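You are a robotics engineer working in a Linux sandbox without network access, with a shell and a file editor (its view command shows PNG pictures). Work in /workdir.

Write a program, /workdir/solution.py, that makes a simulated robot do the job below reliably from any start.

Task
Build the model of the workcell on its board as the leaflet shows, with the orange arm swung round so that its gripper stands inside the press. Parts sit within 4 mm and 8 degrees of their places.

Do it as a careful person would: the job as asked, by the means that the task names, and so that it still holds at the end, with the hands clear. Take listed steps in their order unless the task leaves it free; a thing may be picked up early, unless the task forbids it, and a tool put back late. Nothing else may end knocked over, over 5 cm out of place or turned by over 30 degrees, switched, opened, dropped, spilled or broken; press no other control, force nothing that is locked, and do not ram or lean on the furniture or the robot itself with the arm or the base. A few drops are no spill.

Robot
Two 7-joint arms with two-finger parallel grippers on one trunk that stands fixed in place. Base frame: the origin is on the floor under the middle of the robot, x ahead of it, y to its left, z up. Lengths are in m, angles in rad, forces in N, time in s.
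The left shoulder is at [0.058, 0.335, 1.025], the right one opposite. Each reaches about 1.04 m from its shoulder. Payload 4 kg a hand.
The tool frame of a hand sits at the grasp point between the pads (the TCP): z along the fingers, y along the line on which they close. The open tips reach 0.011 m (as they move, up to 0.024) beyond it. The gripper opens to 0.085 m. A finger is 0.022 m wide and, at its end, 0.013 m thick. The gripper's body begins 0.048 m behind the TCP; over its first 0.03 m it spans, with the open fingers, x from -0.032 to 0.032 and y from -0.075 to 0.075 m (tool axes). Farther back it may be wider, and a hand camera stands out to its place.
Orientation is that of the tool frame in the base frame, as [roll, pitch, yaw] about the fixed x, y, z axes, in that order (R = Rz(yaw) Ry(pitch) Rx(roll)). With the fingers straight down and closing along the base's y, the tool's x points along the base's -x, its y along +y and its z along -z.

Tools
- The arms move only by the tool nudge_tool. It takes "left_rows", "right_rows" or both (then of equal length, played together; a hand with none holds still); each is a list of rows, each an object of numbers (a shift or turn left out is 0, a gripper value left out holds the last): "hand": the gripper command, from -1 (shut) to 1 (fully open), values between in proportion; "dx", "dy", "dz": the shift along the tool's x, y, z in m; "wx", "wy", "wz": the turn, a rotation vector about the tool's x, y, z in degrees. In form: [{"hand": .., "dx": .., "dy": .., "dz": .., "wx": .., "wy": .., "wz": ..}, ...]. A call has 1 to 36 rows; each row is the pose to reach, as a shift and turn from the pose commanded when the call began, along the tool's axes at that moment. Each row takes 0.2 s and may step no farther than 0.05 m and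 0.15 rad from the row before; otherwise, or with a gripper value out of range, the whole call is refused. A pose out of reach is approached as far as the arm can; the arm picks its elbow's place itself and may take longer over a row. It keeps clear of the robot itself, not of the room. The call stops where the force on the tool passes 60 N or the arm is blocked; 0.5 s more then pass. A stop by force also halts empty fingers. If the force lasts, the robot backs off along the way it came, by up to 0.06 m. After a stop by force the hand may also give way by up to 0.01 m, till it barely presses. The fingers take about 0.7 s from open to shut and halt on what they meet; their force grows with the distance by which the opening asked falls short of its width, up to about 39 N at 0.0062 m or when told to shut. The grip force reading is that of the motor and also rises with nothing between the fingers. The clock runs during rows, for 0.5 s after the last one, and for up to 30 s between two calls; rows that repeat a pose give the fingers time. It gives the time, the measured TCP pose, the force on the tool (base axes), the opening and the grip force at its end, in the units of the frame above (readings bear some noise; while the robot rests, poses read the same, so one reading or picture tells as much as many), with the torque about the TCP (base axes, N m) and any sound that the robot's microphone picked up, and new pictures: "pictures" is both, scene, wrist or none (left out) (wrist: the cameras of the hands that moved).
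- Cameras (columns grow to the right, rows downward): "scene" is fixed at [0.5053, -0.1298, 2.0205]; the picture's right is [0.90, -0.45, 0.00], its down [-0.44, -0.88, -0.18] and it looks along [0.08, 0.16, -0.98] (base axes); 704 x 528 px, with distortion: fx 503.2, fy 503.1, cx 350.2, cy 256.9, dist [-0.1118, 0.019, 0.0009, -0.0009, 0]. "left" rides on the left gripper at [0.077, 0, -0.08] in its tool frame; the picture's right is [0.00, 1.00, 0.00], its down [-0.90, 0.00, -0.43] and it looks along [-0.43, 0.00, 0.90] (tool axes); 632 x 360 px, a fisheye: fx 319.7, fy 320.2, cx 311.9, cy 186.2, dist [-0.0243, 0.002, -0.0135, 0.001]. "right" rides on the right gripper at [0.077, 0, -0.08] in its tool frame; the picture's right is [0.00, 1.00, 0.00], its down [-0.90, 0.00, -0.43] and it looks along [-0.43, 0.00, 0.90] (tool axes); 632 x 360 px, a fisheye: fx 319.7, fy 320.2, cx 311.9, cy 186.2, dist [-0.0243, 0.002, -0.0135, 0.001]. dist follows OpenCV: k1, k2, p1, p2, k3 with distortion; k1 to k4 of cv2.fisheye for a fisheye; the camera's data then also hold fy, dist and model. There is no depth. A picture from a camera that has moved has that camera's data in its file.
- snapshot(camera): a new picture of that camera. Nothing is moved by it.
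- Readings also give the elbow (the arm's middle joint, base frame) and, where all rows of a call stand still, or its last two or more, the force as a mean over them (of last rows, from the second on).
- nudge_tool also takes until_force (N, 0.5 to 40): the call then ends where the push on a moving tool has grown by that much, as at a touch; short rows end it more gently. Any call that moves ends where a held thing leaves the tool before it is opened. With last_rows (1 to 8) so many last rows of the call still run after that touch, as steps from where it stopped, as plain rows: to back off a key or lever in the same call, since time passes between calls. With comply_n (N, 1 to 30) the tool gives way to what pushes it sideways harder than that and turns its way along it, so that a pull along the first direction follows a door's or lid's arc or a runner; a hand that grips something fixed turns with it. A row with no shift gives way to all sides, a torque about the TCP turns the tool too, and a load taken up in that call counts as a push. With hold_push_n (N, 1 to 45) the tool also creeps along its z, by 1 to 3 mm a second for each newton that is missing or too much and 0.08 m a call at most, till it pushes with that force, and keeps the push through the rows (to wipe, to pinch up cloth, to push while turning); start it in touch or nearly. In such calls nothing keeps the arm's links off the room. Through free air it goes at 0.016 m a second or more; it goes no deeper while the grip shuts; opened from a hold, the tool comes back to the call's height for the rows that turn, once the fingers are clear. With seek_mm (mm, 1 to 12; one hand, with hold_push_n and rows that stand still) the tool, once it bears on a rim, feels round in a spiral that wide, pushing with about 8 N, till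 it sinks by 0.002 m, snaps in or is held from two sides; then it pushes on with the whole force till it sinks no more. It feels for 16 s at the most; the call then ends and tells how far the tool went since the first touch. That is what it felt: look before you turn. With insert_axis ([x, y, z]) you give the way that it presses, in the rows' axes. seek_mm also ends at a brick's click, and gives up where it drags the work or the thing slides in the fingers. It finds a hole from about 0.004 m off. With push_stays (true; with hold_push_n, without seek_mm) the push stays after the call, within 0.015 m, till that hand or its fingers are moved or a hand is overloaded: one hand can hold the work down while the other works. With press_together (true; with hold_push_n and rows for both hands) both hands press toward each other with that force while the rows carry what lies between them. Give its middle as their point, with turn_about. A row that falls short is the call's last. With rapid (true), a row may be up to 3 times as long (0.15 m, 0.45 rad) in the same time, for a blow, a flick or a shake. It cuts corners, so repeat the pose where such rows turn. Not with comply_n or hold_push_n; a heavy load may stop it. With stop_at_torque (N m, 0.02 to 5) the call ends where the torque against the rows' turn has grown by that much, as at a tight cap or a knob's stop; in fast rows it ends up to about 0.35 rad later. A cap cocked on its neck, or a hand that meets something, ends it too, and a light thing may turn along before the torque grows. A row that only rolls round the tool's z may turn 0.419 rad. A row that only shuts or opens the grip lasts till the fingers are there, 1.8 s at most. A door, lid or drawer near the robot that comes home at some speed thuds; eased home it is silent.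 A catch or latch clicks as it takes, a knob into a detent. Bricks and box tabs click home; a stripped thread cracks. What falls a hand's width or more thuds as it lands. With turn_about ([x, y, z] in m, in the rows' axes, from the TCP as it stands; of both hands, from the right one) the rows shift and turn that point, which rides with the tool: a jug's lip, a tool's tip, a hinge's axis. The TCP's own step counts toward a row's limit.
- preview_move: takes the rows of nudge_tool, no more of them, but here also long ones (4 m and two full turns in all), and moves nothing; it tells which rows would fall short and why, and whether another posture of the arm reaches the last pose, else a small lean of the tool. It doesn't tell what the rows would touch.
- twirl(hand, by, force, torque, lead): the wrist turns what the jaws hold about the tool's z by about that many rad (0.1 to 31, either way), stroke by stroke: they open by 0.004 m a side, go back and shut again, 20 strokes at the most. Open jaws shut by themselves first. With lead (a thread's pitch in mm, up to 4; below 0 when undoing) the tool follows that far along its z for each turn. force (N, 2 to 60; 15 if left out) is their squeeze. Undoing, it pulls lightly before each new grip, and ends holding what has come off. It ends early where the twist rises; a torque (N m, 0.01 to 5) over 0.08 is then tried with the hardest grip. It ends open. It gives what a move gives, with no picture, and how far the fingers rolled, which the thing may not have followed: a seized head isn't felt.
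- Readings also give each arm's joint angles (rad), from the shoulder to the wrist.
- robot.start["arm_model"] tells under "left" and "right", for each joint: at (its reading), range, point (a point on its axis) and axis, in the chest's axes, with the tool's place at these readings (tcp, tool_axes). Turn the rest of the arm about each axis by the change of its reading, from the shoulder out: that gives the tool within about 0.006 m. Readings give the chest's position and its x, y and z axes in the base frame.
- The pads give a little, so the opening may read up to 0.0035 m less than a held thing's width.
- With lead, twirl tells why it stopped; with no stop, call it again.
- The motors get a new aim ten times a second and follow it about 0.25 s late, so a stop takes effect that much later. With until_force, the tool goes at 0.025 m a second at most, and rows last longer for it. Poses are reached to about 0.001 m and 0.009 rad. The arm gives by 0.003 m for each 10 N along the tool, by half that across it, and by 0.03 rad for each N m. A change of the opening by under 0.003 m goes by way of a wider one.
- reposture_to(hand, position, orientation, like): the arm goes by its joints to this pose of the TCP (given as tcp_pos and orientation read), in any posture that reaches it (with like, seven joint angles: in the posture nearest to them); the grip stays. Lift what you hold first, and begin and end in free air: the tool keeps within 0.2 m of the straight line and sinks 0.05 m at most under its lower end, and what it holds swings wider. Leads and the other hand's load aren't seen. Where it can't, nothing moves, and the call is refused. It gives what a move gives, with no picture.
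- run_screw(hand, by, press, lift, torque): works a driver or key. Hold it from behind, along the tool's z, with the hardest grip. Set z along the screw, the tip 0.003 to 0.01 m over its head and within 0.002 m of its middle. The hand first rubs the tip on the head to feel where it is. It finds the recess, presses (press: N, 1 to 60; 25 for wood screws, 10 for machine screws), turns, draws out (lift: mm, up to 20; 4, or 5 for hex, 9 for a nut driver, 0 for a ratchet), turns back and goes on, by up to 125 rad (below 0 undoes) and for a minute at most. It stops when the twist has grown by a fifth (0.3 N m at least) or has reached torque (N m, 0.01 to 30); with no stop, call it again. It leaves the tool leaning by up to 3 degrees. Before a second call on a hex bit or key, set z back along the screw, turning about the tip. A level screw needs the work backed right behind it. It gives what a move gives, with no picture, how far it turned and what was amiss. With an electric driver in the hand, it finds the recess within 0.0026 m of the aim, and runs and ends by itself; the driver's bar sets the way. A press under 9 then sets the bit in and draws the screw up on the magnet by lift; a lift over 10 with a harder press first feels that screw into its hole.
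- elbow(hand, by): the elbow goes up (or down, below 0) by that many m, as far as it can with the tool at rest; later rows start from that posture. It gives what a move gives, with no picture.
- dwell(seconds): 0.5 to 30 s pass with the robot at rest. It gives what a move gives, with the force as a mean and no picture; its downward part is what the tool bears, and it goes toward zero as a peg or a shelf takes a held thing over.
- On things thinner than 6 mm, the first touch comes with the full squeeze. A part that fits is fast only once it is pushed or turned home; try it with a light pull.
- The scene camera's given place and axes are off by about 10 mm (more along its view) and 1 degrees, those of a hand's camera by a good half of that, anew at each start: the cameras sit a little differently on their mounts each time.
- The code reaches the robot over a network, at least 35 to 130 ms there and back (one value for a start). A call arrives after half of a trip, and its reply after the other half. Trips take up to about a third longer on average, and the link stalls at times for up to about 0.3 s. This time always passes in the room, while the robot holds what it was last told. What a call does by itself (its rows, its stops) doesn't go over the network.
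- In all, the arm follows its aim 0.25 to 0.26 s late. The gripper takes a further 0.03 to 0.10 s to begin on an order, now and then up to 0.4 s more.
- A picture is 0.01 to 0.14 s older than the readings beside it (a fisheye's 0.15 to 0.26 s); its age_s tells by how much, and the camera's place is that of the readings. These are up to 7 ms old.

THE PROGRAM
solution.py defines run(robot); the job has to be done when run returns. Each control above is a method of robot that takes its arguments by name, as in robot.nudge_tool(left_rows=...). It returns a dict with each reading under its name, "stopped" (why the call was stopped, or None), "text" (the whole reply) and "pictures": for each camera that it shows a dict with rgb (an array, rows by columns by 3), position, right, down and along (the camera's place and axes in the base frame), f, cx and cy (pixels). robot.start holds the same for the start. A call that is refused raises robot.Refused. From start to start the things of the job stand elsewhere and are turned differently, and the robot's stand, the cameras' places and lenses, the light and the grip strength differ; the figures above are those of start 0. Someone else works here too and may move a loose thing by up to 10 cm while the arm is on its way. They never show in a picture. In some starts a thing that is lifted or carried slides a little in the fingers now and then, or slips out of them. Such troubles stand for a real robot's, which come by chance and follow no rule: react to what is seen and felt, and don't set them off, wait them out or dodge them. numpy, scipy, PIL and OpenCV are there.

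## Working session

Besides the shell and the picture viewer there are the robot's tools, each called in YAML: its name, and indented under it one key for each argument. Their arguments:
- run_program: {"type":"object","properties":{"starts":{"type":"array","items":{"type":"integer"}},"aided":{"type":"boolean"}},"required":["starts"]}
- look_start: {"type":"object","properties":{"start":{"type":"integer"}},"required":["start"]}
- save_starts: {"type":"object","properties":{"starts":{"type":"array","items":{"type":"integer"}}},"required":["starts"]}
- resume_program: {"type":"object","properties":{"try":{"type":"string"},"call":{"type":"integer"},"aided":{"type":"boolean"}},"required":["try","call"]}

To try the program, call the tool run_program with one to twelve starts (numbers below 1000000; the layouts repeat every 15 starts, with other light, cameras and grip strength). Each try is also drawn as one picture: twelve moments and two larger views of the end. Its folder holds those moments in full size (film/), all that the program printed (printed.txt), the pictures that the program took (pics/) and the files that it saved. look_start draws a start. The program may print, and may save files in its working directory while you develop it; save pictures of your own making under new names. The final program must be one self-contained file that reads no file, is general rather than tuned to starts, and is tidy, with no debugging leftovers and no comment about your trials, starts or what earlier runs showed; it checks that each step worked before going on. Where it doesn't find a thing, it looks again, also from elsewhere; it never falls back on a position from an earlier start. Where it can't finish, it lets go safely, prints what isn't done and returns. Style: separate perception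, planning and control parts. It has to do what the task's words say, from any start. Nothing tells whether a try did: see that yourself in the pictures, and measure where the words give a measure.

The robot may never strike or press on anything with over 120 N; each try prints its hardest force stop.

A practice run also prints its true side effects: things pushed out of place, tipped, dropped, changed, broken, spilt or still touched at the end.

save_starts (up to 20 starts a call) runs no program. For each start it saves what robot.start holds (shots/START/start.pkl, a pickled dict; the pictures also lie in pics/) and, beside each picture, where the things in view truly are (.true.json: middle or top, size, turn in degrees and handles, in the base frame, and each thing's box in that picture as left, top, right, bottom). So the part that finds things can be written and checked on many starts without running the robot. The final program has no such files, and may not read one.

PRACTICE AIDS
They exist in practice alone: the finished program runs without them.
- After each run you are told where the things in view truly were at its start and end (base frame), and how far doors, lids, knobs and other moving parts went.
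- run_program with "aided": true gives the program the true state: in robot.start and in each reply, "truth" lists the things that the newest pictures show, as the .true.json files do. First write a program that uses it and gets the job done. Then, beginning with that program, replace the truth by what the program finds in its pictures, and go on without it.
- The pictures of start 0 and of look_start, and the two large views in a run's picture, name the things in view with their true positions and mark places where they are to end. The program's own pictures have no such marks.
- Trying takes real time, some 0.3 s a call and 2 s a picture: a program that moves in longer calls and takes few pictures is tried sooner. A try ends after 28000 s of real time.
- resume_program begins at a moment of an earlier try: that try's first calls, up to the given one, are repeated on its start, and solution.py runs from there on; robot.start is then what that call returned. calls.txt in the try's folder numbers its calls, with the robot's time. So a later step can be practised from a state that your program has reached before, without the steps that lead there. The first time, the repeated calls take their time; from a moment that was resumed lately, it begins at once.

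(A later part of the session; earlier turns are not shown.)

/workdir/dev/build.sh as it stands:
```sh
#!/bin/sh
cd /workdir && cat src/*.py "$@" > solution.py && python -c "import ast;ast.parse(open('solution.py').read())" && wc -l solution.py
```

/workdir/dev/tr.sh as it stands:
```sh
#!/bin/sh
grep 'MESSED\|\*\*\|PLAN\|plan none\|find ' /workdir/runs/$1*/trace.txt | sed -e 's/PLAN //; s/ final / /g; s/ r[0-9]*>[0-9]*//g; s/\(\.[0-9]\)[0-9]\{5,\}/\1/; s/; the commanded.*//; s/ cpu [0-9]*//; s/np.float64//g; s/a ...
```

run_program:
  starts: [91,92,93,94,95,96,97]
  aided: true

```text
start 91: the program ran to its end; ended at 916 s after 453 calls; force stops 0; side effects: none; picture: runs/032_start91/film.png
truly, at the start (base frame, m): model press middle [0.731, 0.397, 0.8], turned -99.0 degrees; model press crown middle [0.609, 0.51, 0.75], turned -75.0 degrees; model cabinet middle [0.588, 0.359, 0.76], turned -107.0 degrees; model vat middle [0.709, 0.533, 0.789], turned -89.0 degrees; model conveyor middle [0.768, -0.349, 0.767], turned -111.0 degrees; model fence middle [0.872, 0.428, 0.79], turned -93.0 degrees; model fence middle [0.899, -0.124, 0.79], turned -75.0 degrees; model pedestal middle [0.582, -0.146, 0.761], turned -75.0 degrees; orange model arm middle [0.621, -0.244, 0.777], turned -70.0 degrees; orange model forearm middle [0.702, -0.182, 0.748], turned -72.0 degrees; model gripper middle [0.777, -0.209, 0.746], turned -72.0 degrees; layout board middle [0.685, 0.11, 0.747], turned -90.0 degrees
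truly, at the end (base frame, m): model press middle [0.64, 0.238, 0.806], turned -90.0 degrees; model press crown middle [0.64, 0.238, 0.868], turned -90.0 degrees; model cabinet middle [0.64, 0.237, 0.891], turned -90.0 degrees; model vat middle [0.748, 0.237, 0.795], turned -90.0 degrees; model conveyor middle [0.685, -0.048, 0.773], turned -90.0 degrees; model fence middle [0.78, 0.144, 0.796], turned -90.0 degrees; model fence middle [0.78, 0.04, 0.796], turned -90.0 degrees; model pedestal middle [0.64, 0.074, 0.767], turned -90.0 degrees; orange model arm middle [0.64, 0.078, 0.806], turned -90.0 degrees; orange model forearm middle [0.64, 0.13, 0.832], turned -90.0 degrees; model gripper middle [0.639, 0.218, 0.828], turned -90.0 degrees
right fence: stopped in row 1 (left hand): the held thing left the tool; the commanded pose is now the measured one
The model is built.
cpu 431 MB 453

start 92: the program ran to its end; ended at 713 s after 371 calls; force stops 0; side effects: none; picture: runs/032_start92/film.png
truly, at the start (base frame, m): model press middle [0.731, 0.418, 0.8], turned -93.0 degrees; model press crown middle [0.628, 0.517, 0.75], turned -82.0 degrees; model cabinet middle [0.57, 0.387, 0.76], turned -105.0 degrees; model vat middle [0.75, 0.532, 0.789], turned -104.0 degrees; model conveyor middle [0.669, -0.353, 0.767], turned -98.0 degrees; model fence middle [0.843, 0.444, 0.79], turned -103.0 degrees; model fence middle [0.813, -0.158, 0.79], turned -90.0 degrees; model pedestal middle [0.605, -0.161, 0.761], turned -55.0 degrees; orange model arm middle [0.606, -0.25, 0.777], turned -88.0 degrees; orange model forearm middle [0.692, -0.178, 0.748], turned -96.0 degrees; model gripper middle [0.755, -0.186, 0.746], turned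 -92.0 degrees; layout board middle [0.685, 0.11, 0.747], turned -90.0 degrees
truly, at the end (base frame, m): model press middle [0.64, 0.237, 0.806], turned -90.0 degrees; model press crown middle [0.64, 0.237, 0.868], turned -90.0 degrees; model cabinet middle [0.64, 0.236, 0.891], turned -90.0 degrees; model vat middle [0.748, 0.238, 0.795], turned -90.0 degrees; model conveyor middle [0.686, -0.048, 0.773], turned -90.0 degrees; model fence middle [0.78, 0.145, 0.796], turned -90.0 degrees; model fence middle [0.78, 0.04, 0.796], turned -90.0 degrees; model pedestal middle [0.64, 0.074, 0.767], turned -90.0 degrees; orange model arm middle [0.64, 0.078, 0.806], turned -90.0 degrees; orange model forearm middle [0.64, 0.13, 0.832], turned -90.0 degrees; model gripper middle [0.64, 0.218, 0.828], turned -90.0 degrees
The model is built.
cpu 325 MB 462

start 93: the program ran to its end; ended at 765 s after 366 calls; force stops 0; side effects: none; picture: runs/032_start93/film.png
truly, at the start (base frame, m): model press middle [0.727, 0.389, 0.8], turned -117.0 degrees; model press crown middle [0.624, 0.531, 0.75], turned -120.0 degrees; model cabinet middle [0.637, 0.391, 0.76], turned -88.0 degrees; model vat middle [0.764, 0.493, 0.789], turned -128.0 degrees; model conveyor middle [0.65, -0.347, 0.767], turned -73.0 degrees; model fence middle [0.836, 0.434, 0.79], turned -77.0 degrees; model fence middle [0.853, -0.117, 0.79], turned -97.0 degrees; model pedestal middle [0.612, -0.158, 0.761], turned -100.0 degrees; orange model arm middle [0.624, -0.224, 0.777], turned -80.0 degrees; orange model forearm middle [0.702, -0.191, 0.748], turned -98.0 degrees; model gripper middle [0.766, -0.224, 0.746], turned -82.0 degrees; layout board middle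 [0.685, 0.11, 0.747], turned -90.0 degrees
truly, at the end (base frame, m): model press middle [0.641, 0.238, 0.806], turned -90.0 degrees; model press crown middle [0.641, 0.238, 0.868], turned -90.0 degrees; model cabinet middle [0.641, 0.238, 0.891], turned -90.0 degrees; model vat middle [0.748, 0.238, 0.795], turned -90.0 degrees; model conveyor middle [0.686, -0.048, 0.773], turned -90.0 degrees; model fence middle [0.78, 0.145, 0.796], turned -90.0 degrees; model fence middle [0.78, 0.04, 0.796], turned -90.0 degrees; model pedestal middle [0.64, 0.075, 0.767], turned -90.0 degrees; orange model arm middle [0.64, 0.078, 0.806], turned -90.0 degrees; orange model forearm middle [0.64, 0.13, 0.832], turned -90.0 degrees; model gripper middle [0.64, 0.218, 0.828], turned -90.0 degrees
forearm: not where it was: forearm
The model is built.
cpu 373 MB 454

start 94: the program ran to its end; ended at 1054 s after 485 calls; force stops 0; side effects: none; picture: runs/032_start94/film.png
truly, at the start (base frame, m): model press middle [0.695, 0.365, 0.8], turned -102.0 degrees; model press crown middle [0.705, 0.452, 0.75], turned -100.0 degrees; model cabinet middle [0.609, 0.404, 0.76], turned -87.0 degrees; model vat middle [0.705, 0.539, 0.789], turned -100.0 degrees; model conveyor middle [0.776, -0.33, 0.767], turned -70.0 degrees; model fence middle [0.844, 0.449, 0.79], turned -120.0 degrees; model fence middle [0.837, -0.172, 0.79], turned -88.0 degrees; model pedestal middle [0.558, -0.147, 0.761], turned -97.0 degrees; orange model arm middle [0.583, -0.224, 0.777], turned -76.0 degrees; orange model forearm middle [0.687, -0.171, 0.748], turned -82.0 degrees; model gripper middle [0.751, -0.207, 0.746], turned -93.0 degrees; layout board middle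 [0.685, 0.11, 0.747], turned -90.0 degrees
truly, at the end (base frame, m): model press middle [0.64, 0.237, 0.806], turned -90.0 degrees; model press crown middle [0.64, 0.237, 0.868], turned -90.0 degrees; model cabinet middle [0.64, 0.237, 0.891], turned -90.0 degrees; model vat middle [0.748, 0.238, 0.795], turned -90.0 degrees; model conveyor middle [0.685, -0.048, 0.773], turned -90.0 degrees; model fence middle [0.78, 0.145, 0.796], turned -90.0 degrees; model fence middle [0.78, 0.039, 0.796], turned -90.0 degrees; model pedestal middle [0.64, 0.074, 0.767], turned -90.0 degrees; orange model arm middle [0.64, 0.078, 0.806], turned -90.0 degrees; orange model forearm middle [0.639, 0.13, 0.832], turned -90.0 degrees; model gripper middle [0.639, 0.218, 0.828], turned -90.0 degrees
press: stopped in row 6 (left hand): the held thing left the tool; the commanded pose is now the measured one
arm SLID [-0.15  2.06  0.09  1.54  0.16  0.04]
gripper: stopped in row 7 (right hand): the held thing left the tool; the commanded pose is now the measured one
The model is built.
cpu 814 MB 506

start 95: the program ran to its end; ended at 859 s after 420 calls; force stops 0; side effects: none; picture: runs/032_start95/film.png
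truly, at the start (base frame, m): model press middle [0.736, 0.357, 0.8], turned -97.0 degrees; model press crown middle [0.618, 0.523, 0.75], turned -72.0 degrees; model cabinet middle [0.609, 0.382, 0.76], turned -97.0 degrees; model vat middle [0.75, 0.459, 0.789], turned -86.0 degrees; model conveyor middle [0.654, -0.338, 0.767], turned -64.0 degrees; model fence middle [0.844, 0.285, 0.79], turned -117.0 degrees; model fence middle [0.835, -0.151, 0.79], turned -115.0 degrees; model pedestal middle [0.573, -0.146, 0.761], turned -82.0 degrees; orange model arm middle [0.603, -0.221, 0.777], turned -114.0 degrees; orange model forearm middle [0.679, -0.188, 0.748], turned -114.0 degrees; model gripper middle [0.754, -0.202, 0.746], turned -81.0 degrees; layout board middle [0.685, 0.11, 0.747], turned -90.0 degrees
truly, at the end (base frame, m): model press middle [0.64, 0.238, 0.806], turned -90.0 degrees; model press crown middle [0.64, 0.238, 0.868], turned -90.0 degrees; model cabinet middle [0.64, 0.237, 0.891], turned -90.0 degrees; model vat middle [0.747, 0.238, 0.795], turned -90.0 degrees; model conveyor middle [0.685, -0.048, 0.773], turned -90.0 degrees; model fence middle [0.78, 0.145, 0.796], turned -90.0 degrees; model fence middle [0.78, 0.04, 0.796], turned -90.0 degrees; model pedestal middle [0.64, 0.074, 0.767], turned -90.0 degrees; orange model arm middle [0.64, 0.078, 0.806], turned -89.0 degrees; orange model forearm middle [0.64, 0.13, 0.832], turned -89.0 degrees; model gripper middle [0.639, 0.218, 0.828], turned -90.0 degrees
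forearm: stopped in row 5 (right hand): the held thing left the tool; the commanded pose is now the measured one
The model is built.
cpu 409 MB 456

start 96: the program ran to its end; ended at 1408 s after 667 calls; force stops 0; side effects: none; picture: runs/032_start96/film.png
truly, at the start (base frame, m): model press middle [0.742, 0.404, 0.8], turned -59.0 degrees; model press crown middle [0.608, 0.524, 0.75], turned -55.0 degrees; model cabinet middle [0.594, 0.364, 0.76], turned -89.0 degrees; model vat middle [0.725, 0.509, 0.789], turned -67.0 degrees; model conveyor middle [0.73, -0.337, 0.767], turned -69.0 degrees; model fence middle [0.858, 0.396, 0.79], turned -59.0 degrees; model fence middle [0.913, -0.093, 0.79], turned -105.0 degrees; model pedestal middle [0.597, -0.157, 0.761], turned -54.0 degrees; orange model arm middle [0.577, -0.256, 0.777], turned -108.0 degrees; orange model forearm middle [0.682, -0.208, 0.748], turned -64.0 degrees; model gripper middle [0.767, -0.179, 0.746], turned -70.0 degrees; layout board middle [0.685, 0.11, 0.747], turned -90.0 degrees
truly, at the end (base frame, m): model press middle [0.641, 0.238, 0.806], turned -90.0 degrees; model press crown middle [0.641, 0.238, 0.868], turned -90.0 degrees; model cabinet middle [0.641, 0.238, 0.891], turned -90.0 degrees; model vat middle [0.748, 0.239, 0.795], turned -90.0 degrees; model conveyor middle [0.686, -0.047, 0.773], turned -90.0 degrees; model fence middle [0.78, 0.146, 0.796], turned -90.0 degrees; model fence middle [0.78, 0.04, 0.796], turned -90.0 degrees; model pedestal middle [0.641, 0.076, 0.767], turned -90.0 degrees; orange model arm middle [0.641, 0.079, 0.806], turned -90.0 degrees; orange model forearm middle [0.64, 0.131, 0.832], turned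 -90.0 degrees; model gripper middle [0.64, 0.219, 0.828], turned -90.0 degrees
vat: not where it was: vat
vat SLID [-10.28   0.59   6.8    1.03  10.24  -0.22]
vat SLID [-0.45 -0.09  4.06  0.27  3.48 -0.91]
vat SLID [ 0.67 -0.04  1.11  0.03 -3.52 -0.88]
vat: it does not go in
pedestal: stopped in row 4 (right hand): the held thing left the tool; the commanded pose is now the measured one
arm: stopped in row 7 (right hand): the held thing left the tool; the commanded pose is now the measured one
The model is built.
cpu 587 MB 510

start 97: the program ran to its end; ended at 731 s after 381 calls; force stops 0; side effects: none; picture: runs/032_start97/film.png
truly, at the start (base frame, m): model press middle [0.745, 0.378, 0.8], turned -121.0 degrees; model press crown middle [0.587, 0.517, 0.75], turned -82.0 degrees; model cabinet middle [0.6, 0.349, 0.76], turned -63.0 degrees; model vat middle [0.732, 0.477, 0.789], turned -103.0 degrees; model conveyor middle [0.659, -0.307, 0.767], turned -86.0 degrees; model fence middle [0.835, 0.415, 0.79], turned -61.0 degrees; model fence middle [0.849, -0.126, 0.79], turned -113.0 degrees; model pedestal middle [0.583, -0.165, 0.761], turned -101.0 degrees; orange model arm middle [0.609, -0.24, 0.777], turned -85.0 degrees; orange model forearm middle [0.673, -0.184, 0.748], turned -92.0 degrees; model gripper middle [0.738, -0.177, 0.746], turned -102.0 degrees; layout board middle [0.685, 0.11, 0.747], turned -90.0 degrees
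truly, at the end (base frame, m): model press middle [0.64, 0.238, 0.806], turned -90.0 degrees; model press crown middle [0.641, 0.238, 0.868], turned -90.0 degrees; model cabinet middle [0.641, 0.238, 0.891], turned -90.0 degrees; model vat middle [0.747, 0.238, 0.795], turned -90.0 degrees; model conveyor middle [0.685, -0.048, 0.773], turned -90.0 degrees; model fence middle [0.781, 0.145, 0.796], turned -90.0 degrees; model fence middle [0.78, 0.04, 0.796], turned -90.0 degrees; model pedestal middle [0.64, 0.075, 0.767], turned -90.0 degrees; orange model arm middle [0.64, 0.078, 0.806], turned -90.0 degrees; orange model forearm middle [0.64, 0.13, 0.832], turned -90.0 degrees; model gripper middle [0.641, 0.218, 0.828], turned -90.0 degrees
conveyor SLID [ 1.29 -0.02  0.2  -0.03 -2.25 -0.01]
The model is built.
cpu 321 MB 449
```

```bash
cd /workdir && for s in 94 96; do echo == $s; dev/tr.sh 032_start$s; done; awk -F'[][]' '{split($2,a," "); if (a[1]>=95 && a[1]<=260) print}' runs/032_start96/trace.txt | grep -v "seated tool\|follow " | cut -c1-200 | head -70
```

```text
== 94
42 conveyor right w42 s[ 0. 0. 44.] tw0 lean5>5 h20>-0 True
63 press left w43 s[ 0. 0. 63.5] tw0 lean-0>-0 h-12>-0 True
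75 ** press: stopped in row 6 (left hand): the held thing left the tool
100 find press False 2 m0.00
106 find press True 4 m0.69 [681.71 339.85 765.32] [0.29 0.93 0.21] -106.2 ERR [-0.45 1.3 -1.26] tilt 78.1/78
115 find press True 7 m0.80 [682.04 339.74 766.18] [0.3 0.93 0.21] -107.5 ERR [-0.11 1.15 -0.2 ] tilt 78.0/78
128 press left w70 s[20. 0. 90.] tw0 lean-18>60 h72>90 True
156 vat left w50 s[ 0. 0. 72.] tw0 lean-0>-0 h-10>-0 True
188 right fence left w4 s[-15. 0. 88.] tw30 lean50>50 h-58>-90 True
218 left fence left w4 s[ 0. 0. 88.] tw-10 lean25>25 h50>120 False
236 left fence left w4 s[-15. 0. 88.] tw0 lean30>30 h-60>-90 True
267 pedestal left w44 s[ 0. 0. 16.5] tw0 lean0>0 h-96>-90 True
290 arm right w18 s[-11. 0. 50.] tw0 lean10>10 h102>90 True
311 ** arm SLID [-0.15 2.06 0.09 1.54 0.16 0.04]
320 forearm right w19 s[0. 0. 9.] tw0 lean5>5 h98>90 True
343 gripper right w18 s[0. 0. 8.] tw0 lean25>22 h86>90 True
353 ** gripper: stopped in row 7 (right hand): the held thing left the tool
359 find gripper True 2 m0.97 [ 752.07 -261.69 739.88] [-0. 0. 1.] -76.3 ERR [-0.95 -0.52 0.13] tilt 0.0/0
368 find gripper True 5 m0.79 [ 751.67 -262.39 739.88] [-0. 0. 1.] -76.3 ERR [-1.35 -1.22 0.13] tilt 0.0/0
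381 gripper right w18 s[0. 0. 8.] tw0 lean20>17 h104>90 True
418 crown left w54 s[ 0. 0. 11.] tw0 lean-0>-0 h-10>0 True
440 cabinet left w24 s[ 0. 0. 26.] tw0 lean-0>-0 h3>0 True
485 ** The model is built.
== 96
42 conveyor right w42 s[ 0. 0. 44.] tw0 lean-0>-0 h21>-0 True
69 press left w43 s[ 0. 0. 63.5] tw0 lean-0>-0 h31>-0 True
92 vat left w50 s[ 0. 0. 72.] tw0 lean-0>-0 h24>-0 True
96 ** vat: not where it was: vat
103 find vat True 2 m0.99 [814.37 506.42 739.78] [0. 0. 1.] -68.4 ERR [ 1.37 0.42 -0.22] tilt 0.0/0
112 find vat True 5 m0.82 [813.41 506.33 739.78] [0. 0. 1.] -68.9 ERR [ 0.41 0.33 -0.22] tilt 0.0/0
112 vat left w50 s[ 0. 0. 72.] tw-20 lean15>15 h1>-0 True
147 ** vat SLID [-10.28 0.59 6.8 1.03 10.24 -0.22]
195 ** vat SLID [-0.45 -0.09 4.06 0.27 3.48 -0.91]
213 ** vat SLID [ 0.67 -0.04 1.11 0.03 -3.52 -0.88]
269 ** vat: it does not go in
275 find vat True 2 m0.96 [835.75 507.27 739.78] [0. 0. 1.] -90.0 ERR [-0.25 -0.73 -0.22] tilt 0.0/0
284 find vat True 5 m0.92 [835.37 507.88 739.78] [ 0. -0. 1.] -90.0 ERR [-0.63 -0.12 -0.22] tilt 0.0/0
284 vat left w50 s[ 0. 0. 72.] tw-20 lean25>25 h-20>-0 True
305 right fence right w4 s[15. 0. 88.] tw-20 lean50>50 h56>90 True
346 left fence left w4 s[ 0. 0. 88.] tw10 lean35>35 h-49>-90 True
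381 pedestal right w44 s[ 0. 0. 16.5] tw0 lean5>5 h37>-0 True
393 ** pedestal: stopped in row 4 (right hand): the held thing left the tool
399 find pedestal True 2 m0.86 [ 597.31 -156.98 739.78] [ 0. -0. 1.] -53.4 ERR [-0.69 -0.98 0.03] tilt 0.0/0
408 find pedestal True 5 m0.75 [ 597.75 -157.01 739.78] [ 0. -0. 1.] -53.5 ERR [-0.25 -1.01 0.03] tilt 0.0/0
421 pedestal left w44 s[ 0. 0. 16.5] tw0 lean5>5 h-54>-90 True
451 arm right w18 s[-11. 0. 50.] tw0 lean10>10 h72>90 True
464 ** arm: stopped in row 7 (right hand): the held thing left the tool
467 ** board moved [4.54 1.67 0. 0. 0. 0.12]
470 ** board moved [-3.88 -0.2 0. 0. 0. -0.17]
470 find arm True 2 m0.53 [ 541.98 -131.81 766.3 ] [ 0.85 0.3 -0.44] 19.5 ERR [-4.47 -1.27 -1.12] tilt 116.2/115
479 find arm True 5 m0.73 [ 546.54 -133.14 766.3 ] [ 0.83 0.33 -0.44] 21.9 ERR [-0.42 -1.25 -1.12] tilt 116.2/115
492 arm right w38 s[ 0. 0. 15.] tw0 lean-1>60 h22>94 False => left w18 s[-11. 0. 50.] tw0.0 lean40>-15 h-84>90 True
542 forearm right w19 s[0. 0. 9.] tw0 lean-5>-6 h-64>-90 True
565 gripper right w18 s[0. 0. 8.] tw-20 lean30>26 h90>90 True
609 crown left w54 s[ 0. 0. 11.] tw0 lean-0>0 h34>-0 True
631 cabinet left w24 s[ 0. 0. 26.] tw0 lean-0>0 h1>-0 True
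667 ** The model is built.
[ 96 213.0] ** vat: not where it was: vat
[103 220.9] find vat True 2 m0.99 cpu 161 [814.37 506.42 739.78] [0. 0. 1.] -68.47589624845243 ERR [ 1.37  0.42 -0.22] tilt 0.0/0
[112 241.4]   not steadied
[112 241.4] find vat True 5 m0.82 cpu 202 [813.41 506.33 739.78] [0. 0. 1.] -68.96568910820788 ERR [ 0.41  0.33 -0.22] tilt 0.0/0
[112 241.4] PLAN vat left w50 s[ 0.  0. 72.] tw-20 lean15>15 h1>-0 r700>622 final True
[115 275.1]   fit refit _take vat 0.82/166 [-0.85 -1.05 -0.73  0.01 -0.03  0.25]
[116 279.7]   call {'until_force': 7} [811.6 505.8 821.8] F [-1.1, 1.0, 0.1] M [0.01, 0.03, -0.01] gap 0.0852 
[119 282.5] load vat 0.38 gap 51.9 [-11.31  -1.24  -0.12   0.03  -0.01   2.88] in tool [-31.62   1.36  78.21]
[124 290.7]  measure [ 2.19 -3.37 22.86  0.1  -0.02  0.1 ] ERR [-8.63 -0.75 -0.36] tilt 0.1/0
[127 294.2]  measure [-0.05  2.22 10.18  0.16 -0.07 -0.33] ERR [-8.92 -0.2  -0.04] tilt 0.2/0
[130 297.0]  measure [-0.01 -0.42 10.09  0.09 -0.08  0.18] ERR [-8.87 -0.78 -0.13] tilt 0.1/0
[131 299.1]   call {'until_force': 4} [756.9 237.1 837.1] F [0.1, -0.1, 0.4] M [0.02, -0.04, -0.01] gap 0.0519 stopped in row 5 (left hand): touch
[132 300.9]   call {'hold_push_n': 5} [756.4 236.7 836.9] F [-1.9, 0.0, 3.2] M [0.11, -0.01, 0.04] gap 0.0519 
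[135 303.3]  measure [-0.58 -1.02 12.49  0.13  0.02  0.16] ERR [-9.37 -0.42 -0.73] tilt 0.1/0
[136 305.6]   call {'until_force': 4} [757.5 239.  837.2] F [-0.4, 0.8, 0.2] M [0.0, -0.02, -0.02] gap 0.0519 stopped in row 6 (left hand): touch
[137 307.4]   call {'hold_push_n': 5} [757.5 238.7 837. ] F [-1.0, -0.5, 4.0] M [0.13, -0.02, 0.0] gap 0.0519 
[138 324.3]   call {'hold_push_n': 5, 'seek_mm': 3} [759.3 238.3 836.6] F [-0.1, -1.1, 4.6] M [-0.07, 0.08, 0.05] gap 0.0504 the left tool went since the first touch: [0.0011, -0.0009, -0.0005]
[147 332.0] ** vat SLID [-10.28   0.59   6.8    1.03  10.24  -0.22]
[147 332.0]  measure [-8.29  3.1  17.45  1.03 10.39 -2.32] ERR [-12.27  -1.24   5.41] tilt 10.4/1
[156 348.8]  measure [ 3.72  2.62 15.78 -0.09 -0.39  0.76] ERR [-12.41  -1.59   3.56] tilt 0.4/11
[165 360.2]  measure [-3.2  -1.24 11.44 -0.41 -0.05  0.8 ] ERR [-12.05  -1.18   3.22] tilt 0.4/10
[174 372.3]  measure [ 4.19 -1.61  9.61 -0.61 -0.21  0.78] ERR [-11.8   -1.38   3.39] tilt 0.6/11
[183 383.5]  measure [ 3.47  0.67 15.27 -0.47 -0.33  0.79] ERR [-11.61  -2.22   3.05] tilt 0.6/9
[184 390.1]   call {'until_force': 4} [753.7 239.7 832. ] F [-1.3, -0.9, 1.1] M [0.02, 0.06, 0.03] gap 0.0502 stopped in row 4 (left hand): touch
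[185 392.0]   call {'hold_push_n': 5} [753.7 240.  832. ] F [-1.7, -2.2, 3.9] M [-0.09, 0.08, 0.09] gap 0.0502 
[186 408.8]   call {'hold_push_n': 5, 'seek_mm': 3} [750.3 239.7 832. ] F [-1.4, -2.5, 4.3] M [-0.12, 0.0, 0.05] gap 0.0502 the left tool went since the first touch: [-0.0015, 0.0003, -0.0002]
[195 417.8] ** vat SLID [-0.45 -0.09  4.06  0.27  3.48 -0.91]
[195 417.8]  measure [-3.95 -1.43 13.67 -0.65  3.64 -0.04] ERR [-8.65 -2.16  6.35] tilt 3.7/10
[204 429.4]  measure [-0.   -2.02 12.44 -0.46  0.34 -0.29] ERR [-9.51 -1.91  5.22] tilt 0.6/13
[213 441.7] ** vat SLID [ 0.67 -0.04  1.11  0.03 -3.52 -0.88]
[213 441.7]  measure [ 1.19 -1.63 13.09 -0.94 -3.5  -2.11] ERR [-11.59  -2.06   6.77] tilt 3.6/13
[216 449.2]  measure [-0.44 -1.38 12.63 -0.18 -0.07 -0.54] ERR [-11.29  -2.51   7.41] tilt 0.2/10
[219 451.8]  measure [ 0.57 -1.34 12.97 -0.22  0.23 -0.44] ERR [-11.04  -2.44   6.75] tilt 0.3/10
[220 453.8]   call {'until_force': 4} [753.3 238.6 831.6] F [-1.5, -0.6, 0.5] M [-0.05, 0.03, 0.06] gap 0.0502 stopped in row 5 (left hand): touch
[221 455.6]   call {'hold_push_n': 5} [753.2 238.2 831.4] F [-1.8, -1.8, 3.8] M [0.09, 0.02, 0.07] gap 0.0502 
[222 472.4]   call {'hold_push_n': 5, 'seek_mm': 3} [750.7 240.8 833.2] F [-2.2, -3.5, 2.2] M [-0.19, 0.08, 0.08] gap 0.0502 the left tool went since the first touch: [-0.0021, 0.0019, 0.0004]
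[225 474.4]  measure [-1.2  -1.29 13.23 -2.1  -0.34 -1.21] ERR [-11.27  -1.77   6.98] tilt 2.1/10
[228 478.0]  measure [-0.04 -1.43 12.98 -0.14  0.36  1.06] ERR [-10.53  -2.59   7.75] tilt 0.4/10
[231 480.5]  measure [ 0.46 -1.34 12.82 -0.21  0.35  1.42] ERR [-11.05  -2.45   7.59] tilt 0.4/10
[234 483.0]  measure [ 0.59 -1.36 12.91 -0.26  0.16  1.39] ERR [-11.08  -2.42   7.69] tilt 0.3/10
[237 485.5]  measure [ 0.56 -1.15 12.62 -0.45 -0.3   1.21] ERR [-11.5   -3.06   7.4 ] tilt 0.5/10
[238 487.4]   call {'until_force': 4} [752.9 240.  833.3] F [-1.3, -1.2, 1.1] M [-0.04, -0.02, 0.01] gap 0.0502 stopped in row 4 (left hand): touch
[239 489.2]   call {'hold_push_n': 5} [753.1 239.8 833.2] F [-1.6, 0.6, 3.4] M [0.08, -0.01, -0.01] gap 0.0502 
[240 506.0]   call {'hold_push_n': 5, 'seek_mm': 3} [753.3 239.3 831.7] F [0.3, 0.5, 2.6] M [0.18, -0.12, 0.02] gap 0.0502 the left tool went since the first touch: [0.0003, -0.0009, -0.0001]
[243 508.8]  measure [ 1.21 -2.49 15.03  0.15 -0.46  0.45] ERR [-10.99  -2.91   6.8 ] tilt 0.5/10
[246 511.9]  measure [ 0.37 -1.79 12.71 -0.28 -0.51 -1.32] ERR [-11.86  -2.84   7.49] tilt 0.6/10
[249 514.5]  measure [-0.25 -1.62 12.57 -0.56 -0.82 -1.36] ERR [-11.75  -2.42   7.34] tilt 1.0/11
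[252 517.2]  measure [-0.1  -1.57 13.02 -0.33  0.25 -1.33] ERR [-11.69  -2.58   6.8 ] tilt 0.4/10
[255 519.7]  measure [ 0.1  -1.5  12.84 -0.35  0.06 -1.29] ERR [-11.64  -2.49   7.62] tilt 0.4/10
[256 521.4]   call {'until_force': 4} [753.3 239.2 833.2] F [-0.9, -0.2, 1.8] M [-0.01, 0.03, 0.05] gap 0.0502 stopped in row 3 (left hand): touch
[257 523.2]   call {'hold_push_n': 5} [753.6 239.1 833.2] F [-2.5, -0.8, 4.5] M [0.04, 0.06, 0.04] gap 0.0502 
[258 540.1]   call {'hold_push_n': 5, 'seek_mm': 3} [753.8 238.2 832.2] F [-1.5, 1.9, 4.5] M [0.32, -0.06, 0.08] gap 0.0502 the left tool went since the first touch: [0.0002, -0.0013, -0.0003]
```

View /workdir/runs/032_start96/film.png

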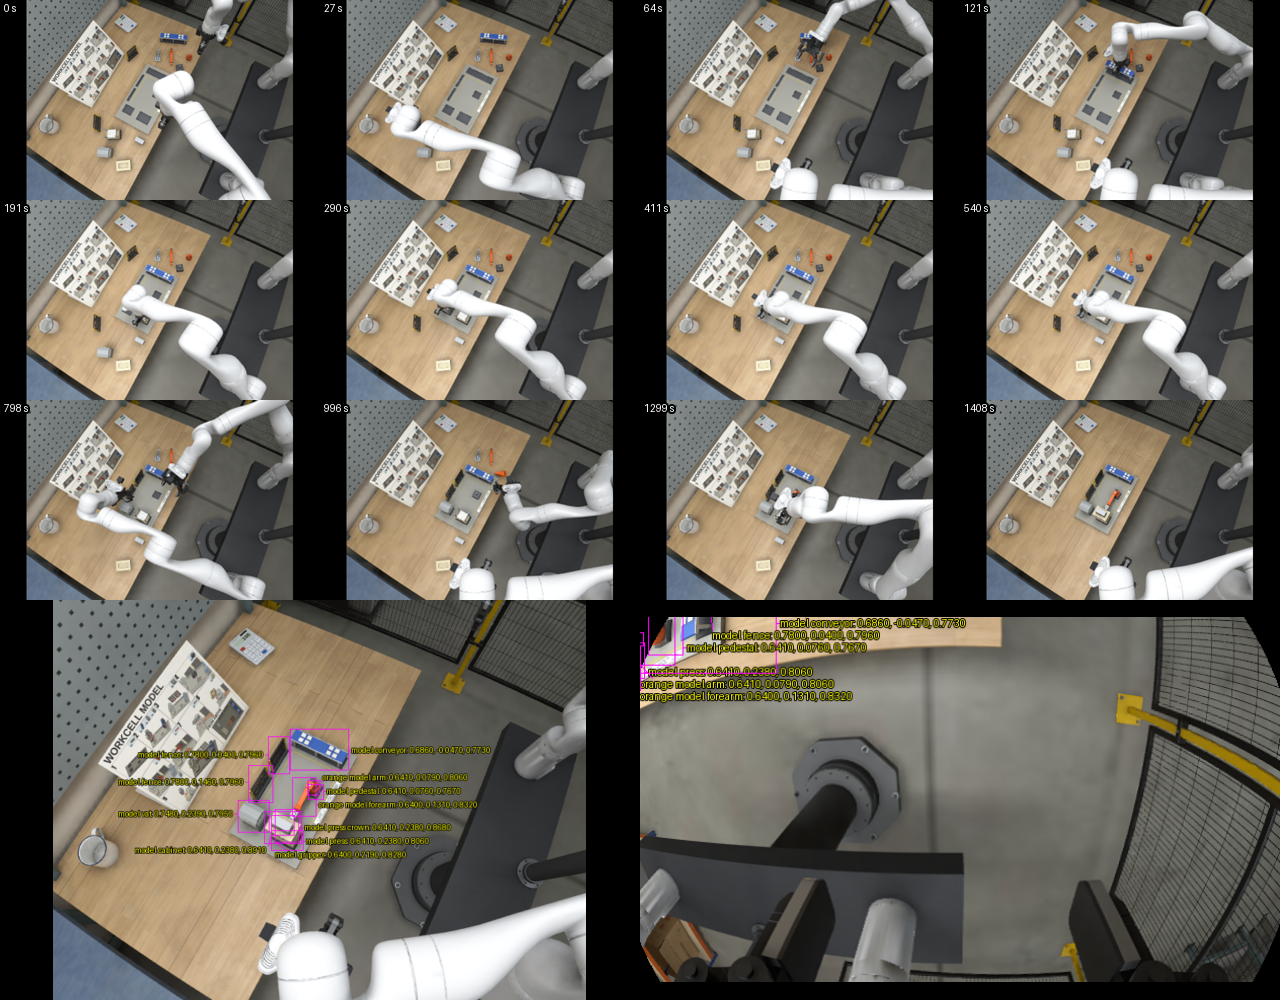

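```bash
cd /workdir && rm -rf src_bak032 && cp -r src src_bak032 && dev/build.sh && awk 'length>120' solution.py; grep -n "truth\|open(\|pickle\|import " solution.py; grep -n "#" solution.py | cut -c1-170; python -m pyflakes solution.py 2>&1 | head; md5sum solution.py
```

```text
2248 solution.py
6:import collections
7:import contextlib
8:import copy
9:import functools
10:import heapq
11:import itertools
12:from dataclasses import dataclass
14:import cv2
15:import numpy as np
16:from scipy.ndimage import maximum_filter
17:from scipy.optimize import least_squares
18:from scipy.spatial import ConvexHull, KDTree
19:from scipy.spatial.transform import Rotation
23:BENCH = np.array([[0.45, -0.55, 0.68], [1.08, 0.72, 0.82]])  # the space before the robot that is searched
105:# ======================================================================================
106:# Shapes
107:# ======================================================================================
111:# The ranges of log brightness, log red to green and log blue to green, each beside that of the bench's wood.
121:# Where two materials meet: 1 if the second is sure to be the brighter in blue, -1 if the first is.
277:# The board's frame lies in its top face. Each part's frame lies in its underside, on the axis
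278:# of the foot or socket by which it is fitted, and is parallel to the board's in the finished model.
337:# The parts in the order of the leaflet's steps.
347:# The parts of the orange arm, and how each comes to hang in the play of its socket.
351:# The turn about z, in degrees, after which a kind of thing is the same again.
386:# ======================================================================================
387:# Perception
388:# ======================================================================================
522:    # Edges are rounded and lit from above, so the line between a top and a side shows a little down the side.
624:# The ways in which a thing may be on the bench: upright, in any steady pose, on top of another, or propped up.
840:            margin = 0.02 * (tilt_of(pose) > 10)  # The leaflet's white margin can pass for a part on its edge.
1089:# ======================================================================================
1090:# Planning
1091:# ======================================================================================
1443:        if self.name == "gripper":  # It is fitted by sight through its socket, so the camera has to be above that.
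1635:# ======================================================================================
1636:# Control
1637:# ======================================================================================
1761:    # ---- finding things
1913:    # ---- one carry
2126:        # A fence comes down in front of its row: till the other hand has seen it, it might catch its neighbour.
python3.13: No module named pyflakes
70e17fa64aff3eadb9b167bc338fde6e  solution.py
```

run_program:
  starts: [98,99,100,101,102,103,104]

```text
start 98: the program ran to its end; ended at 659 s after 364 calls; force stops 0; side effects: none; picture: runs/033_start98/film.png
truly, at the start (base frame, m): model press middle [0.748, 0.384, 0.8], turned -57.0 degrees; model press crown middle [0.587, 0.464, 0.75], turned -92.0 degrees; model cabinet middle [0.576, 0.377, 0.76], turned -81.0 degrees; model vat middle [0.738, 0.531, 0.789], turned -98.0 degrees; model conveyor middle [0.644, -0.344, 0.767], turned -107.0 degrees; model fence middle [0.834, 0.269, 0.79], turned -102.0 degrees; model fence middle [0.83, -0.2, 0.79], turned -66.0 degrees; model pedestal middle [0.603, -0.157, 0.761], turned -99.0 degrees; orange model arm middle [0.619, -0.25, 0.777], turned -96.0 degrees; orange model forearm middle [0.695, -0.174, 0.748], turned -84.0 degrees; model gripper middle [0.749, -0.171, 0.746], turned -88.0 degrees; layout board middle [0.685, 0.11, 0.747], turned -90.0 degrees
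truly, at the end (base frame, m): model press middle [0.64, 0.238, 0.806], turned -90.0 degrees; model press crown middle [0.64, 0.238, 0.868], turned -90.0 degrees; model cabinet middle [0.641, 0.238, 0.891], turned -90.0 degrees; model vat middle [0.747, 0.238, 0.795], turned -90.0 degrees; model conveyor middle [0.685, -0.048, 0.773], turned -90.0 degrees; model fence middle [0.78, 0.145, 0.796], turned -90.0 degrees; model fence middle [0.78, 0.039, 0.796], turned -90.0 degrees; model pedestal middle [0.64, 0.075, 0.767], turned -90.0 degrees; orange model arm middle [0.64, 0.078, 0.806], turned -90.0 degrees; orange model forearm middle [0.64, 0.13, 0.832], turned -90.0 degrees; model gripper middle [0.64, 0.218, 0.828], turned -90.0 degrees
The model is built.

start 99: the program ran to its end; ended at 696 s after 352 calls; force stops 0; side effects: none; picture: runs/033_start99/film.png
truly, at the start (base frame, m): model press middle [0.77, 0.399, 0.8], turned -75.0 degrees; model press crown middle [0.623, 0.486, 0.75], turned -86.0 degrees; model cabinet middle [0.624, 0.416, 0.76], turned -80.0 degrees; model vat middle [0.715, 0.527, 0.789], turned -93.0 degrees; model conveyor middle [0.644, -0.332, 0.767], turned -116.0 degrees; model fence middle [0.883, 0.276, 0.79], turned -93.0 degrees; model fence middle [0.969, -0.145, 0.79], turned -117.0 degrees; model pedestal middle [0.602, -0.154, 0.761], turned -85.0 degrees; orange model arm middle [0.565, -0.233, 0.777], turned -75.0 degrees; orange model forearm middle [0.677, -0.175, 0.748], turned -88.0 degrees; model gripper middle [0.754, -0.209, 0.746], turned -91.0 degrees; layout board middle [0.685, 0.11, 0.747], turned -90.0 degrees
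truly, at the end (base frame, m): model press middle [0.64, 0.238, 0.806], turned -90.0 degrees; model press crown middle [0.641, 0.238, 0.868], turned -91.0 degrees; model cabinet middle [0.641, 0.238, 0.891], turned -90.0 degrees; model vat middle [0.748, 0.238, 0.795], turned -90.0 degrees; model conveyor middle [0.685, -0.048, 0.773], turned -90.0 degrees; model fence middle [0.78, 0.145, 0.796], turned -90.0 degrees; model fence middle [0.78, 0.04, 0.796], turned -90.0 degrees; model pedestal middle [0.64, 0.075, 0.767], turned -90.0 degrees; orange model arm middle [0.64, 0.078, 0.806], turned -90.0 degrees; orange model forearm middle [0.64, 0.131, 0.832], turned -90.0 degrees; model gripper middle [0.64, 0.219, 0.828], turned -90.0 degrees
The model is built.

start 100: the program ran to its end; ended at 991 s after 484 calls; force stops 0; side effects: none; picture: runs/033_start100/film.png
truly, at the start (base frame, m): model press middle [0.692, 0.372, 0.8], turned -85.0 degrees; model press crown middle [0.603, 0.513, 0.75], turned -86.0 degrees; model cabinet middle [0.729, 0.441, 0.76], turned -73.0 degrees; model vat middle [0.718, 0.529, 0.789], turned -116.0 degrees; model conveyor middle [0.684, -0.353, 0.767], turned -92.0 degrees; model fence middle [0.863, 0.32, 0.79], turned -88.0 degrees; model fence middle [0.844, -0.211, 0.79], turned -54.0 degrees; model pedestal middle [0.558, -0.13, 0.761], turned -80.0 degrees; orange model arm middle [0.607, -0.279, 0.777], turned -58.0 degrees; orange model forearm middle [0.675, -0.172, 0.748], turned -61.0 degrees; model gripper middle [0.764, -0.236, 0.746], turned -73.0 degrees; layout board middle [0.685, 0.11, 0.747], turned -90.0 degrees
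truly, at the end (base frame, m): model press middle [0.64, 0.238, 0.806], turned -90.0 degrees; model press crown middle [0.64, 0.238, 0.868], turned -90.0 degrees; model cabinet middle [0.641, 0.238, 0.891], turned -90.0 degrees; model vat middle [0.747, 0.239, 0.795], turned -91.0 degrees; model conveyor middle [0.685, -0.048, 0.773], turned -90.0 degrees; model fence middle [0.78, 0.145, 0.796], turned 90.0 degrees; model fence middle [0.78, 0.04, 0.796], turned -90.0 degrees; model pedestal middle [0.641, 0.076, 0.767], turned -90.0 degrees; orange model arm middle [0.641, 0.079, 0.806], turned -90.0 degrees; orange model forearm middle [0.64, 0.131, 0.832], turned -90.0 degrees; model gripper middle [0.639, 0.219, 0.828], turned -89.0 degrees
left fence: it is not in the hand as it was
vat: it is out of place
The model is built.

start 101: the program ran to its end; ended at 4311 s after 1662 calls; force stops 0; side effects: md pedestal on the floor; picture: runs/033_start101/film.png
truly, at the start (base frame, m): model press middle [0.762, 0.389, 0.8], turned -122.0 degrees; model press crown middle [0.627, 0.494, 0.75], turned -104.0 degrees; model cabinet middle [0.647, 0.417, 0.76], turned -94.0 degrees; model vat middle [0.725, 0.483, 0.789], turned -104.0 degrees; model conveyor middle [0.754, -0.342, 0.767], turned -116.0 degrees; model fence middle [0.871, 0.37, 0.79], turned -76.0 degrees; model fence middle [0.837, -0.21, 0.79], turned -91.0 degrees; model pedestal middle [0.569, -0.162, 0.761], turned -88.0 degrees; orange model arm middle [0.63, -0.232, 0.777], turned -100.0 degrees; orange model forearm middle [0.684, -0.175, 0.748], turned -95.0 degrees; model gripper middle [0.765, -0.221, 0.746], turned -63.0 degrees; layout board middle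 [0.685, 0.11, 0.747], turned -90.0 degrees
truly, at the end (base frame, m): model press middle [0.64, 0.237, 0.806], turned -90.0 degrees; model press crown middle [0.627, 0.494, 0.75], turned -104.0 degrees; model cabinet middle [0.647, 0.417, 0.76], turned -94.0 degrees; model vat middle [0.747, 0.238, 0.795], turned -90.0 degrees; model conveyor middle [0.685, -0.049, 0.773], turned -90.0 degrees; model fence middle [0.78, 0.144, 0.796], turned -90.0 degrees; model fence middle [0.78, 0.04, 0.796], turned -90.0 degrees; model pedestal middle [0.454, 0.691, 0.021], turned -70.0 degrees; orange model arm middle [0.64, 0.08, 0.783], turned -90.0 degrees; orange model forearm middle [0.684, -0.175, 0.748], turned -95.0 degrees; model gripper middle [0.765, -0.221, 0.746], turned -63.0 degrees
press: stopped in row 1 (left hand): the held thing left the tool; the commanded pose is now the measured one
press: it does not show where it was
press: it does not show where it was
vat: stopped in row 10 (left hand): the held thing left the tool; the commanded pose is now the measured one
vat: it is not in the hand as it was
right fence: stopped in row 1 (right hand): the held thing left the tool; the commanded pose is now the measured one
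pedestal: stopped in row 9 (left hand): the held thing left the tool; the commanded pose is now the measured one
pedestal: stopped in row 9 (right hand): the held thing left the tool; the commanded pose is now the measured one
pedestal: the pedestal was not found
pedestal: the pedestal was not found
pedestal: the pedestal was not found
pedestal: the pedestal was not found
pedestal: the pedestal was not found
pedestal: it does not show where it was
arm: not where it was: arm
arm: it does not show in its place
arm: it does not show where it was
arm: it does not show where it was
arm: the arm was not found
arm: it does not show where it was
arm: the arm was not found
arm: the arm was not found
arm: the arm was not found
arm: the arm was not found
arm: the arm was not found
arm: the arm was not found
arm: the arm was not found
arm: the arm was not found
arm: it does not show where it was
Stopped: the arm could not be fitted
Not fitted: arm, forearm, gripper, crown, cabinet

start 102: the program ran to its end; ended at 806 s after 401 calls; force stops 0; side effects: none; picture: runs/033_start102/film.png
truly, at the start (base frame, m): model press middle [0.725, 0.402, 0.8], turned -68.0 degrees; model press crown middle [0.611, 0.516, 0.75], turned -115.0 degrees; model cabinet middle [0.593, 0.405, 0.76], turned -124.0 degrees; model vat middle [0.726, 0.545, 0.789], turned -83.0 degrees; model conveyor middle [0.631, -0.332, 0.767], turned -93.0 degrees; model fence middle [0.84, 0.287, 0.79], turned -87.0 degrees; model fence middle [0.855, -0.16, 0.79], turned -63.0 degrees; model pedestal middle [0.591, -0.163, 0.761], turned -95.0 degrees; orange model arm middle [0.597, -0.237, 0.777], turned -101.0 degrees; orange model forearm middle [0.683, -0.173, 0.748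], turned -113.0 degrees; model gripper middle [0.776, -0.218, 0.746], turned -67.0 degrees; layout board middle [0.685, 0.11, 0.747], turned -90.0 degrees
truly, at the end (base frame, m): model press middle [0.64, 0.238, 0.806], turned -90.0 degrees; model press crown middle [0.64, 0.238, 0.868], turned -90.0 degrees; model cabinet middle [0.64, 0.238, 0.891], turned -90.0 degrees; model vat middle [0.747, 0.238, 0.795], turned -90.0 degrees; model conveyor middle [0.685, -0.048, 0.773], turned -90.0 degrees; model fence middle [0.78, 0.145, 0.796], turned -90.0 degrees; model fence middle [0.78, 0.04, 0.796], turned -90.0 degrees; model pedestal middle [0.64, 0.075, 0.767], turned -90.0 degrees; orange model arm middle [0.64, 0.078, 0.806], turned -90.0 degrees; orange model forearm middle [0.639, 0.13, 0.832], turned -90.0 degrees; model gripper middle [0.639, 0.218, 0.828], turned -90.0 degrees
press: not where it was: press
The model is built.

start 103: the program ran to its end; ended at 660 s after 378 calls; force stops 0; side effects: none; picture: runs/033_start103/film.png
truly, at the start (base frame, m): model press middle [0.708, 0.389, 0.8], turned -73.0 degrees; model press crown middle [0.599, 0.446, 0.75], turned -102.0 degrees; model cabinet middle [0.615, 0.343, 0.76], turned -85.0 degrees; model vat middle [0.707, 0.54, 0.789], turned -81.0 degrees; model conveyor middle [0.759, -0.345, 0.767], turned -59.0 degrees; model fence middle [0.86, 0.422, 0.79], turned -94.0 degrees; model fence middle [0.881, -0.175, 0.79], turned -73.0 degrees; model pedestal middle [0.6, -0.152, 0.761], turned -86.0 degrees; orange model arm middle [0.618, -0.265, 0.777], turned -70.0 degrees; orange model forearm middle [0.691, -0.202, 0.748], turned -102.0 degrees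; model gripper middle [0.763, -0.214, 0.746], turned -90.0 degrees; layout board middle [0.685, 0.11, 0.747], turned -90.0 degrees
truly, at the end (base frame, m): model press middle [0.64, 0.238, 0.806], turned -90.0 degrees; model press crown middle [0.641, 0.238, 0.868], turned -90.0 degrees; model cabinet middle [0.641, 0.238, 0.891], turned -90.0 degrees; model vat middle [0.747, 0.238, 0.795], turned -90.0 degrees; model conveyor middle [0.685, -0.048, 0.773], turned -90.0 degrees; model fence middle [0.78, 0.145, 0.796], turned -90.0 degrees; model fence middle [0.78, 0.04, 0.796], turned -90.0 degrees; model pedestal middle [0.641, 0.075, 0.767], turned -90.0 degrees; orange model arm middle [0.641, 0.078, 0.806], turned -90.0 degrees; orange model forearm middle [0.641, 0.131, 0.832], turned -90.0 degrees; model gripper middle [0.64, 0.219, 0.828], turned -90.0 degrees
The model is built.

start 104: the program ran to its end; ended at 922 s after 477 calls; force stops 0; side effects: none; picture: runs/033_start104/film.png
truly, at the start (base frame, m): model press middle [0.735, 0.374, 0.8], turned -64.0 degrees; model press crown middle [0.627, 0.522, 0.75], turned -86.0 degrees; model cabinet middle [0.57, 0.351, 0.76], turned -80.0 degrees; model vat middle [0.761, 0.487, 0.789], turned -103.0 degrees; model conveyor middle [0.662, -0.352, 0.767], turned -79.0 degrees; model fence middle [0.901, 0.372, 0.79], turned -124.0 degrees; model fence middle [0.815, -0.154, 0.79], turned -93.0 degrees; model pedestal middle [0.593, -0.147, 0.761], turned -91.0 degrees; orange model arm middle [0.596, -0.251, 0.777], turned -66.0 degrees; orange model forearm middle [0.709, -0.225, 0.748], turned -95.0 degrees; model gripper middle [0.764, -0.204, 0.746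], turned -88.0 degrees; layout board middle [0.685, 0.11, 0.747], turned -90.0 degrees
truly, at the end (base frame, m): model press middle [0.641, 0.238, 0.806], turned -90.0 degrees; model press crown middle [0.641, 0.238, 0.868], turned -90.0 degrees; model cabinet middle [0.641, 0.238, 0.891], turned -90.0 degrees; model vat middle [0.747, 0.238, 0.795], turned -90.0 degrees; model conveyor middle [0.686, -0.048, 0.773], turned -90.0 degrees; model fence middle [0.78, 0.145, 0.796], turned -90.0 degrees; model fence middle [0.78, 0.04, 0.796], turned -90.0 degrees; model pedestal middle [0.64, 0.075, 0.767], turned -90.0 degrees; orange model arm middle [0.64, 0.078, 0.806], turned -90.0 degrees; orange model forearm middle [0.64, 0.13, 0.832], turned -90.0 degrees; model gripper middle [0.64, 0.218, 0.828], turned -90.0 degrees
pedestal: stopped in row 3 (right hand): the held thing left the tool; the commanded pose is now the measured one
pedestal: stopped in row 4 (right hand): the held thing left the tool; the commanded pose is now the measured one
The model is built.
```

```bash
cd /workdir && ls runs/033_start101 && ls runs/033_start101/pics | wc -l && head -5 runs/033_start101/calls.txt && grep -n "left the tool" runs/033_start101/calls.txt | cut -c1-200; ls runs/033_start101/pics | grep png | tr '\n' ' ' | cut -c1-2500; cat runs/033_start101/pics/$(ls runs/033_start101/pics | grep json | sed -n 30p)
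```

```text
calls.txt
film
film.png
pics
printed.txt
solution.py
982
1 5.1 s nudge_tool
2 6.1 s nudge_tool
3 11.1 s nudge_tool
4 12.5 s nudge_tool
5 13.6 s dwell
000_left.png 000_right.png 000_scene.png 008_left.png 012_left.png 015_left.png 019_left.png 023_left.png 028_left.png 034_right.png 037_right.png 041_right.png 044_right.png 048_right.png 053_right.png 057_right.png 062_right.png 068_right.png 071_right.png 075_right.png 082_right.png 089_left.png 093_left.png 1001_right.png 1007_right.png 1013_right.png 1016_right.png 1020_left.png 1023_left.png 1026_left.png 1029_left.png 1032_left.png 1035_left.png 1038_left.png 103_left.png 1041_left.png 1044_left.png 1048_left.png 1051_left.png 1054_left.png 1057_left.png 1060_left.png 1064_right.png 1067_right.png 1070_right.png 1073_right.png 1076_right.png 107_left.png 1081_left.png 1085_left.png 1088_left.png 1092_right.png 1095_right.png 1099_left.png 1102_left.png 1105_left.png 1109_left.png 1112_left.png 1115_left.png 1118_left.png 1121_left.png 1124_left.png 1127_left.png 1130_left.png 1133_left.png 1137_right.png 113_right.png 1140_right.png 1143_right.png 1146_right.png 1149_right.png 1155_left.png 1160_left.png 1163_left.png 1167_right.png 1170_right.png 1174_left.png 1177_left.png 117_right.png 1180_left.png 1183_left.png 1186_left.png 1189_left.png 1192_left.png 1195_left.png 1198_left.png 1202_right.png 1205_right.png 1208_right.png 1211_right.png 1214_right.png 1218_right.png 1221_right.png 1225_left.png 1228_left.png 122_left.png 1231_left.png 1234_left.png 1237_left.png 1241_left.png 1245_left.png 1248_left.png 1252_right.png 1255_right.png 1259_left.png 125_left.png 1262_left.png 1265_left.png 1268_left.png 1272_left.png 1275_left.png 1278_left.png 1281_left.png 1284_left.png 1288_right.png 1291_right.png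 1294_right.png 1297_right.png 129_left.png 1300_right.png 1303_right.png 1306_right.png 1310_left.png 1313_left.png 1316_left.png 1319_left.png 1322_left.png 1325_left.png 1328_left.png 132_left.png 1331_left.png 1335_left.png 1338_left.png 1341_left.png 1345_right.png 1348_right.png 1351_right.png 1354_right.png 1357_right.png 135_left.png 1360_right.png 1363_right.png 1367_left.png 1370_left.png 1373_left.png 1376_left.png 1379_left.png 1382_left.png 1385_left.png 1388_left.png 1391_left.png 1394_left.png 1397_left.png 139_left.png 1402_right.png 1405_right.png 1408_right.png 1411_right.png 1414_right.png 1417_right.png 1420_right.png 1424_left.png 1427_left.png 142_left.png 1430_left.png 1433_left.png 1436_left.png 1439_left.png 1442_left.png 1445_left.png 1448_left.png 1451_left.png 1454_left.png 1458_right.png 1461_right.png 1464_right.png 146
{"position": [0.5684, 0.1786, 1.0268], "right": [-0.8181, -0.575, 0.0023], "down": [-0.5021, 0.7123, -0.4904], "along": [0.2802, -0.4024, -0.8716], "f": 319.7, "cx": 311.9, "cy": 186.2, "fy": 320.2, "dist": [-0.0243, 0.002, -0.0135, 0.001], "model": "fisheye", "age_s": 0.222}
```

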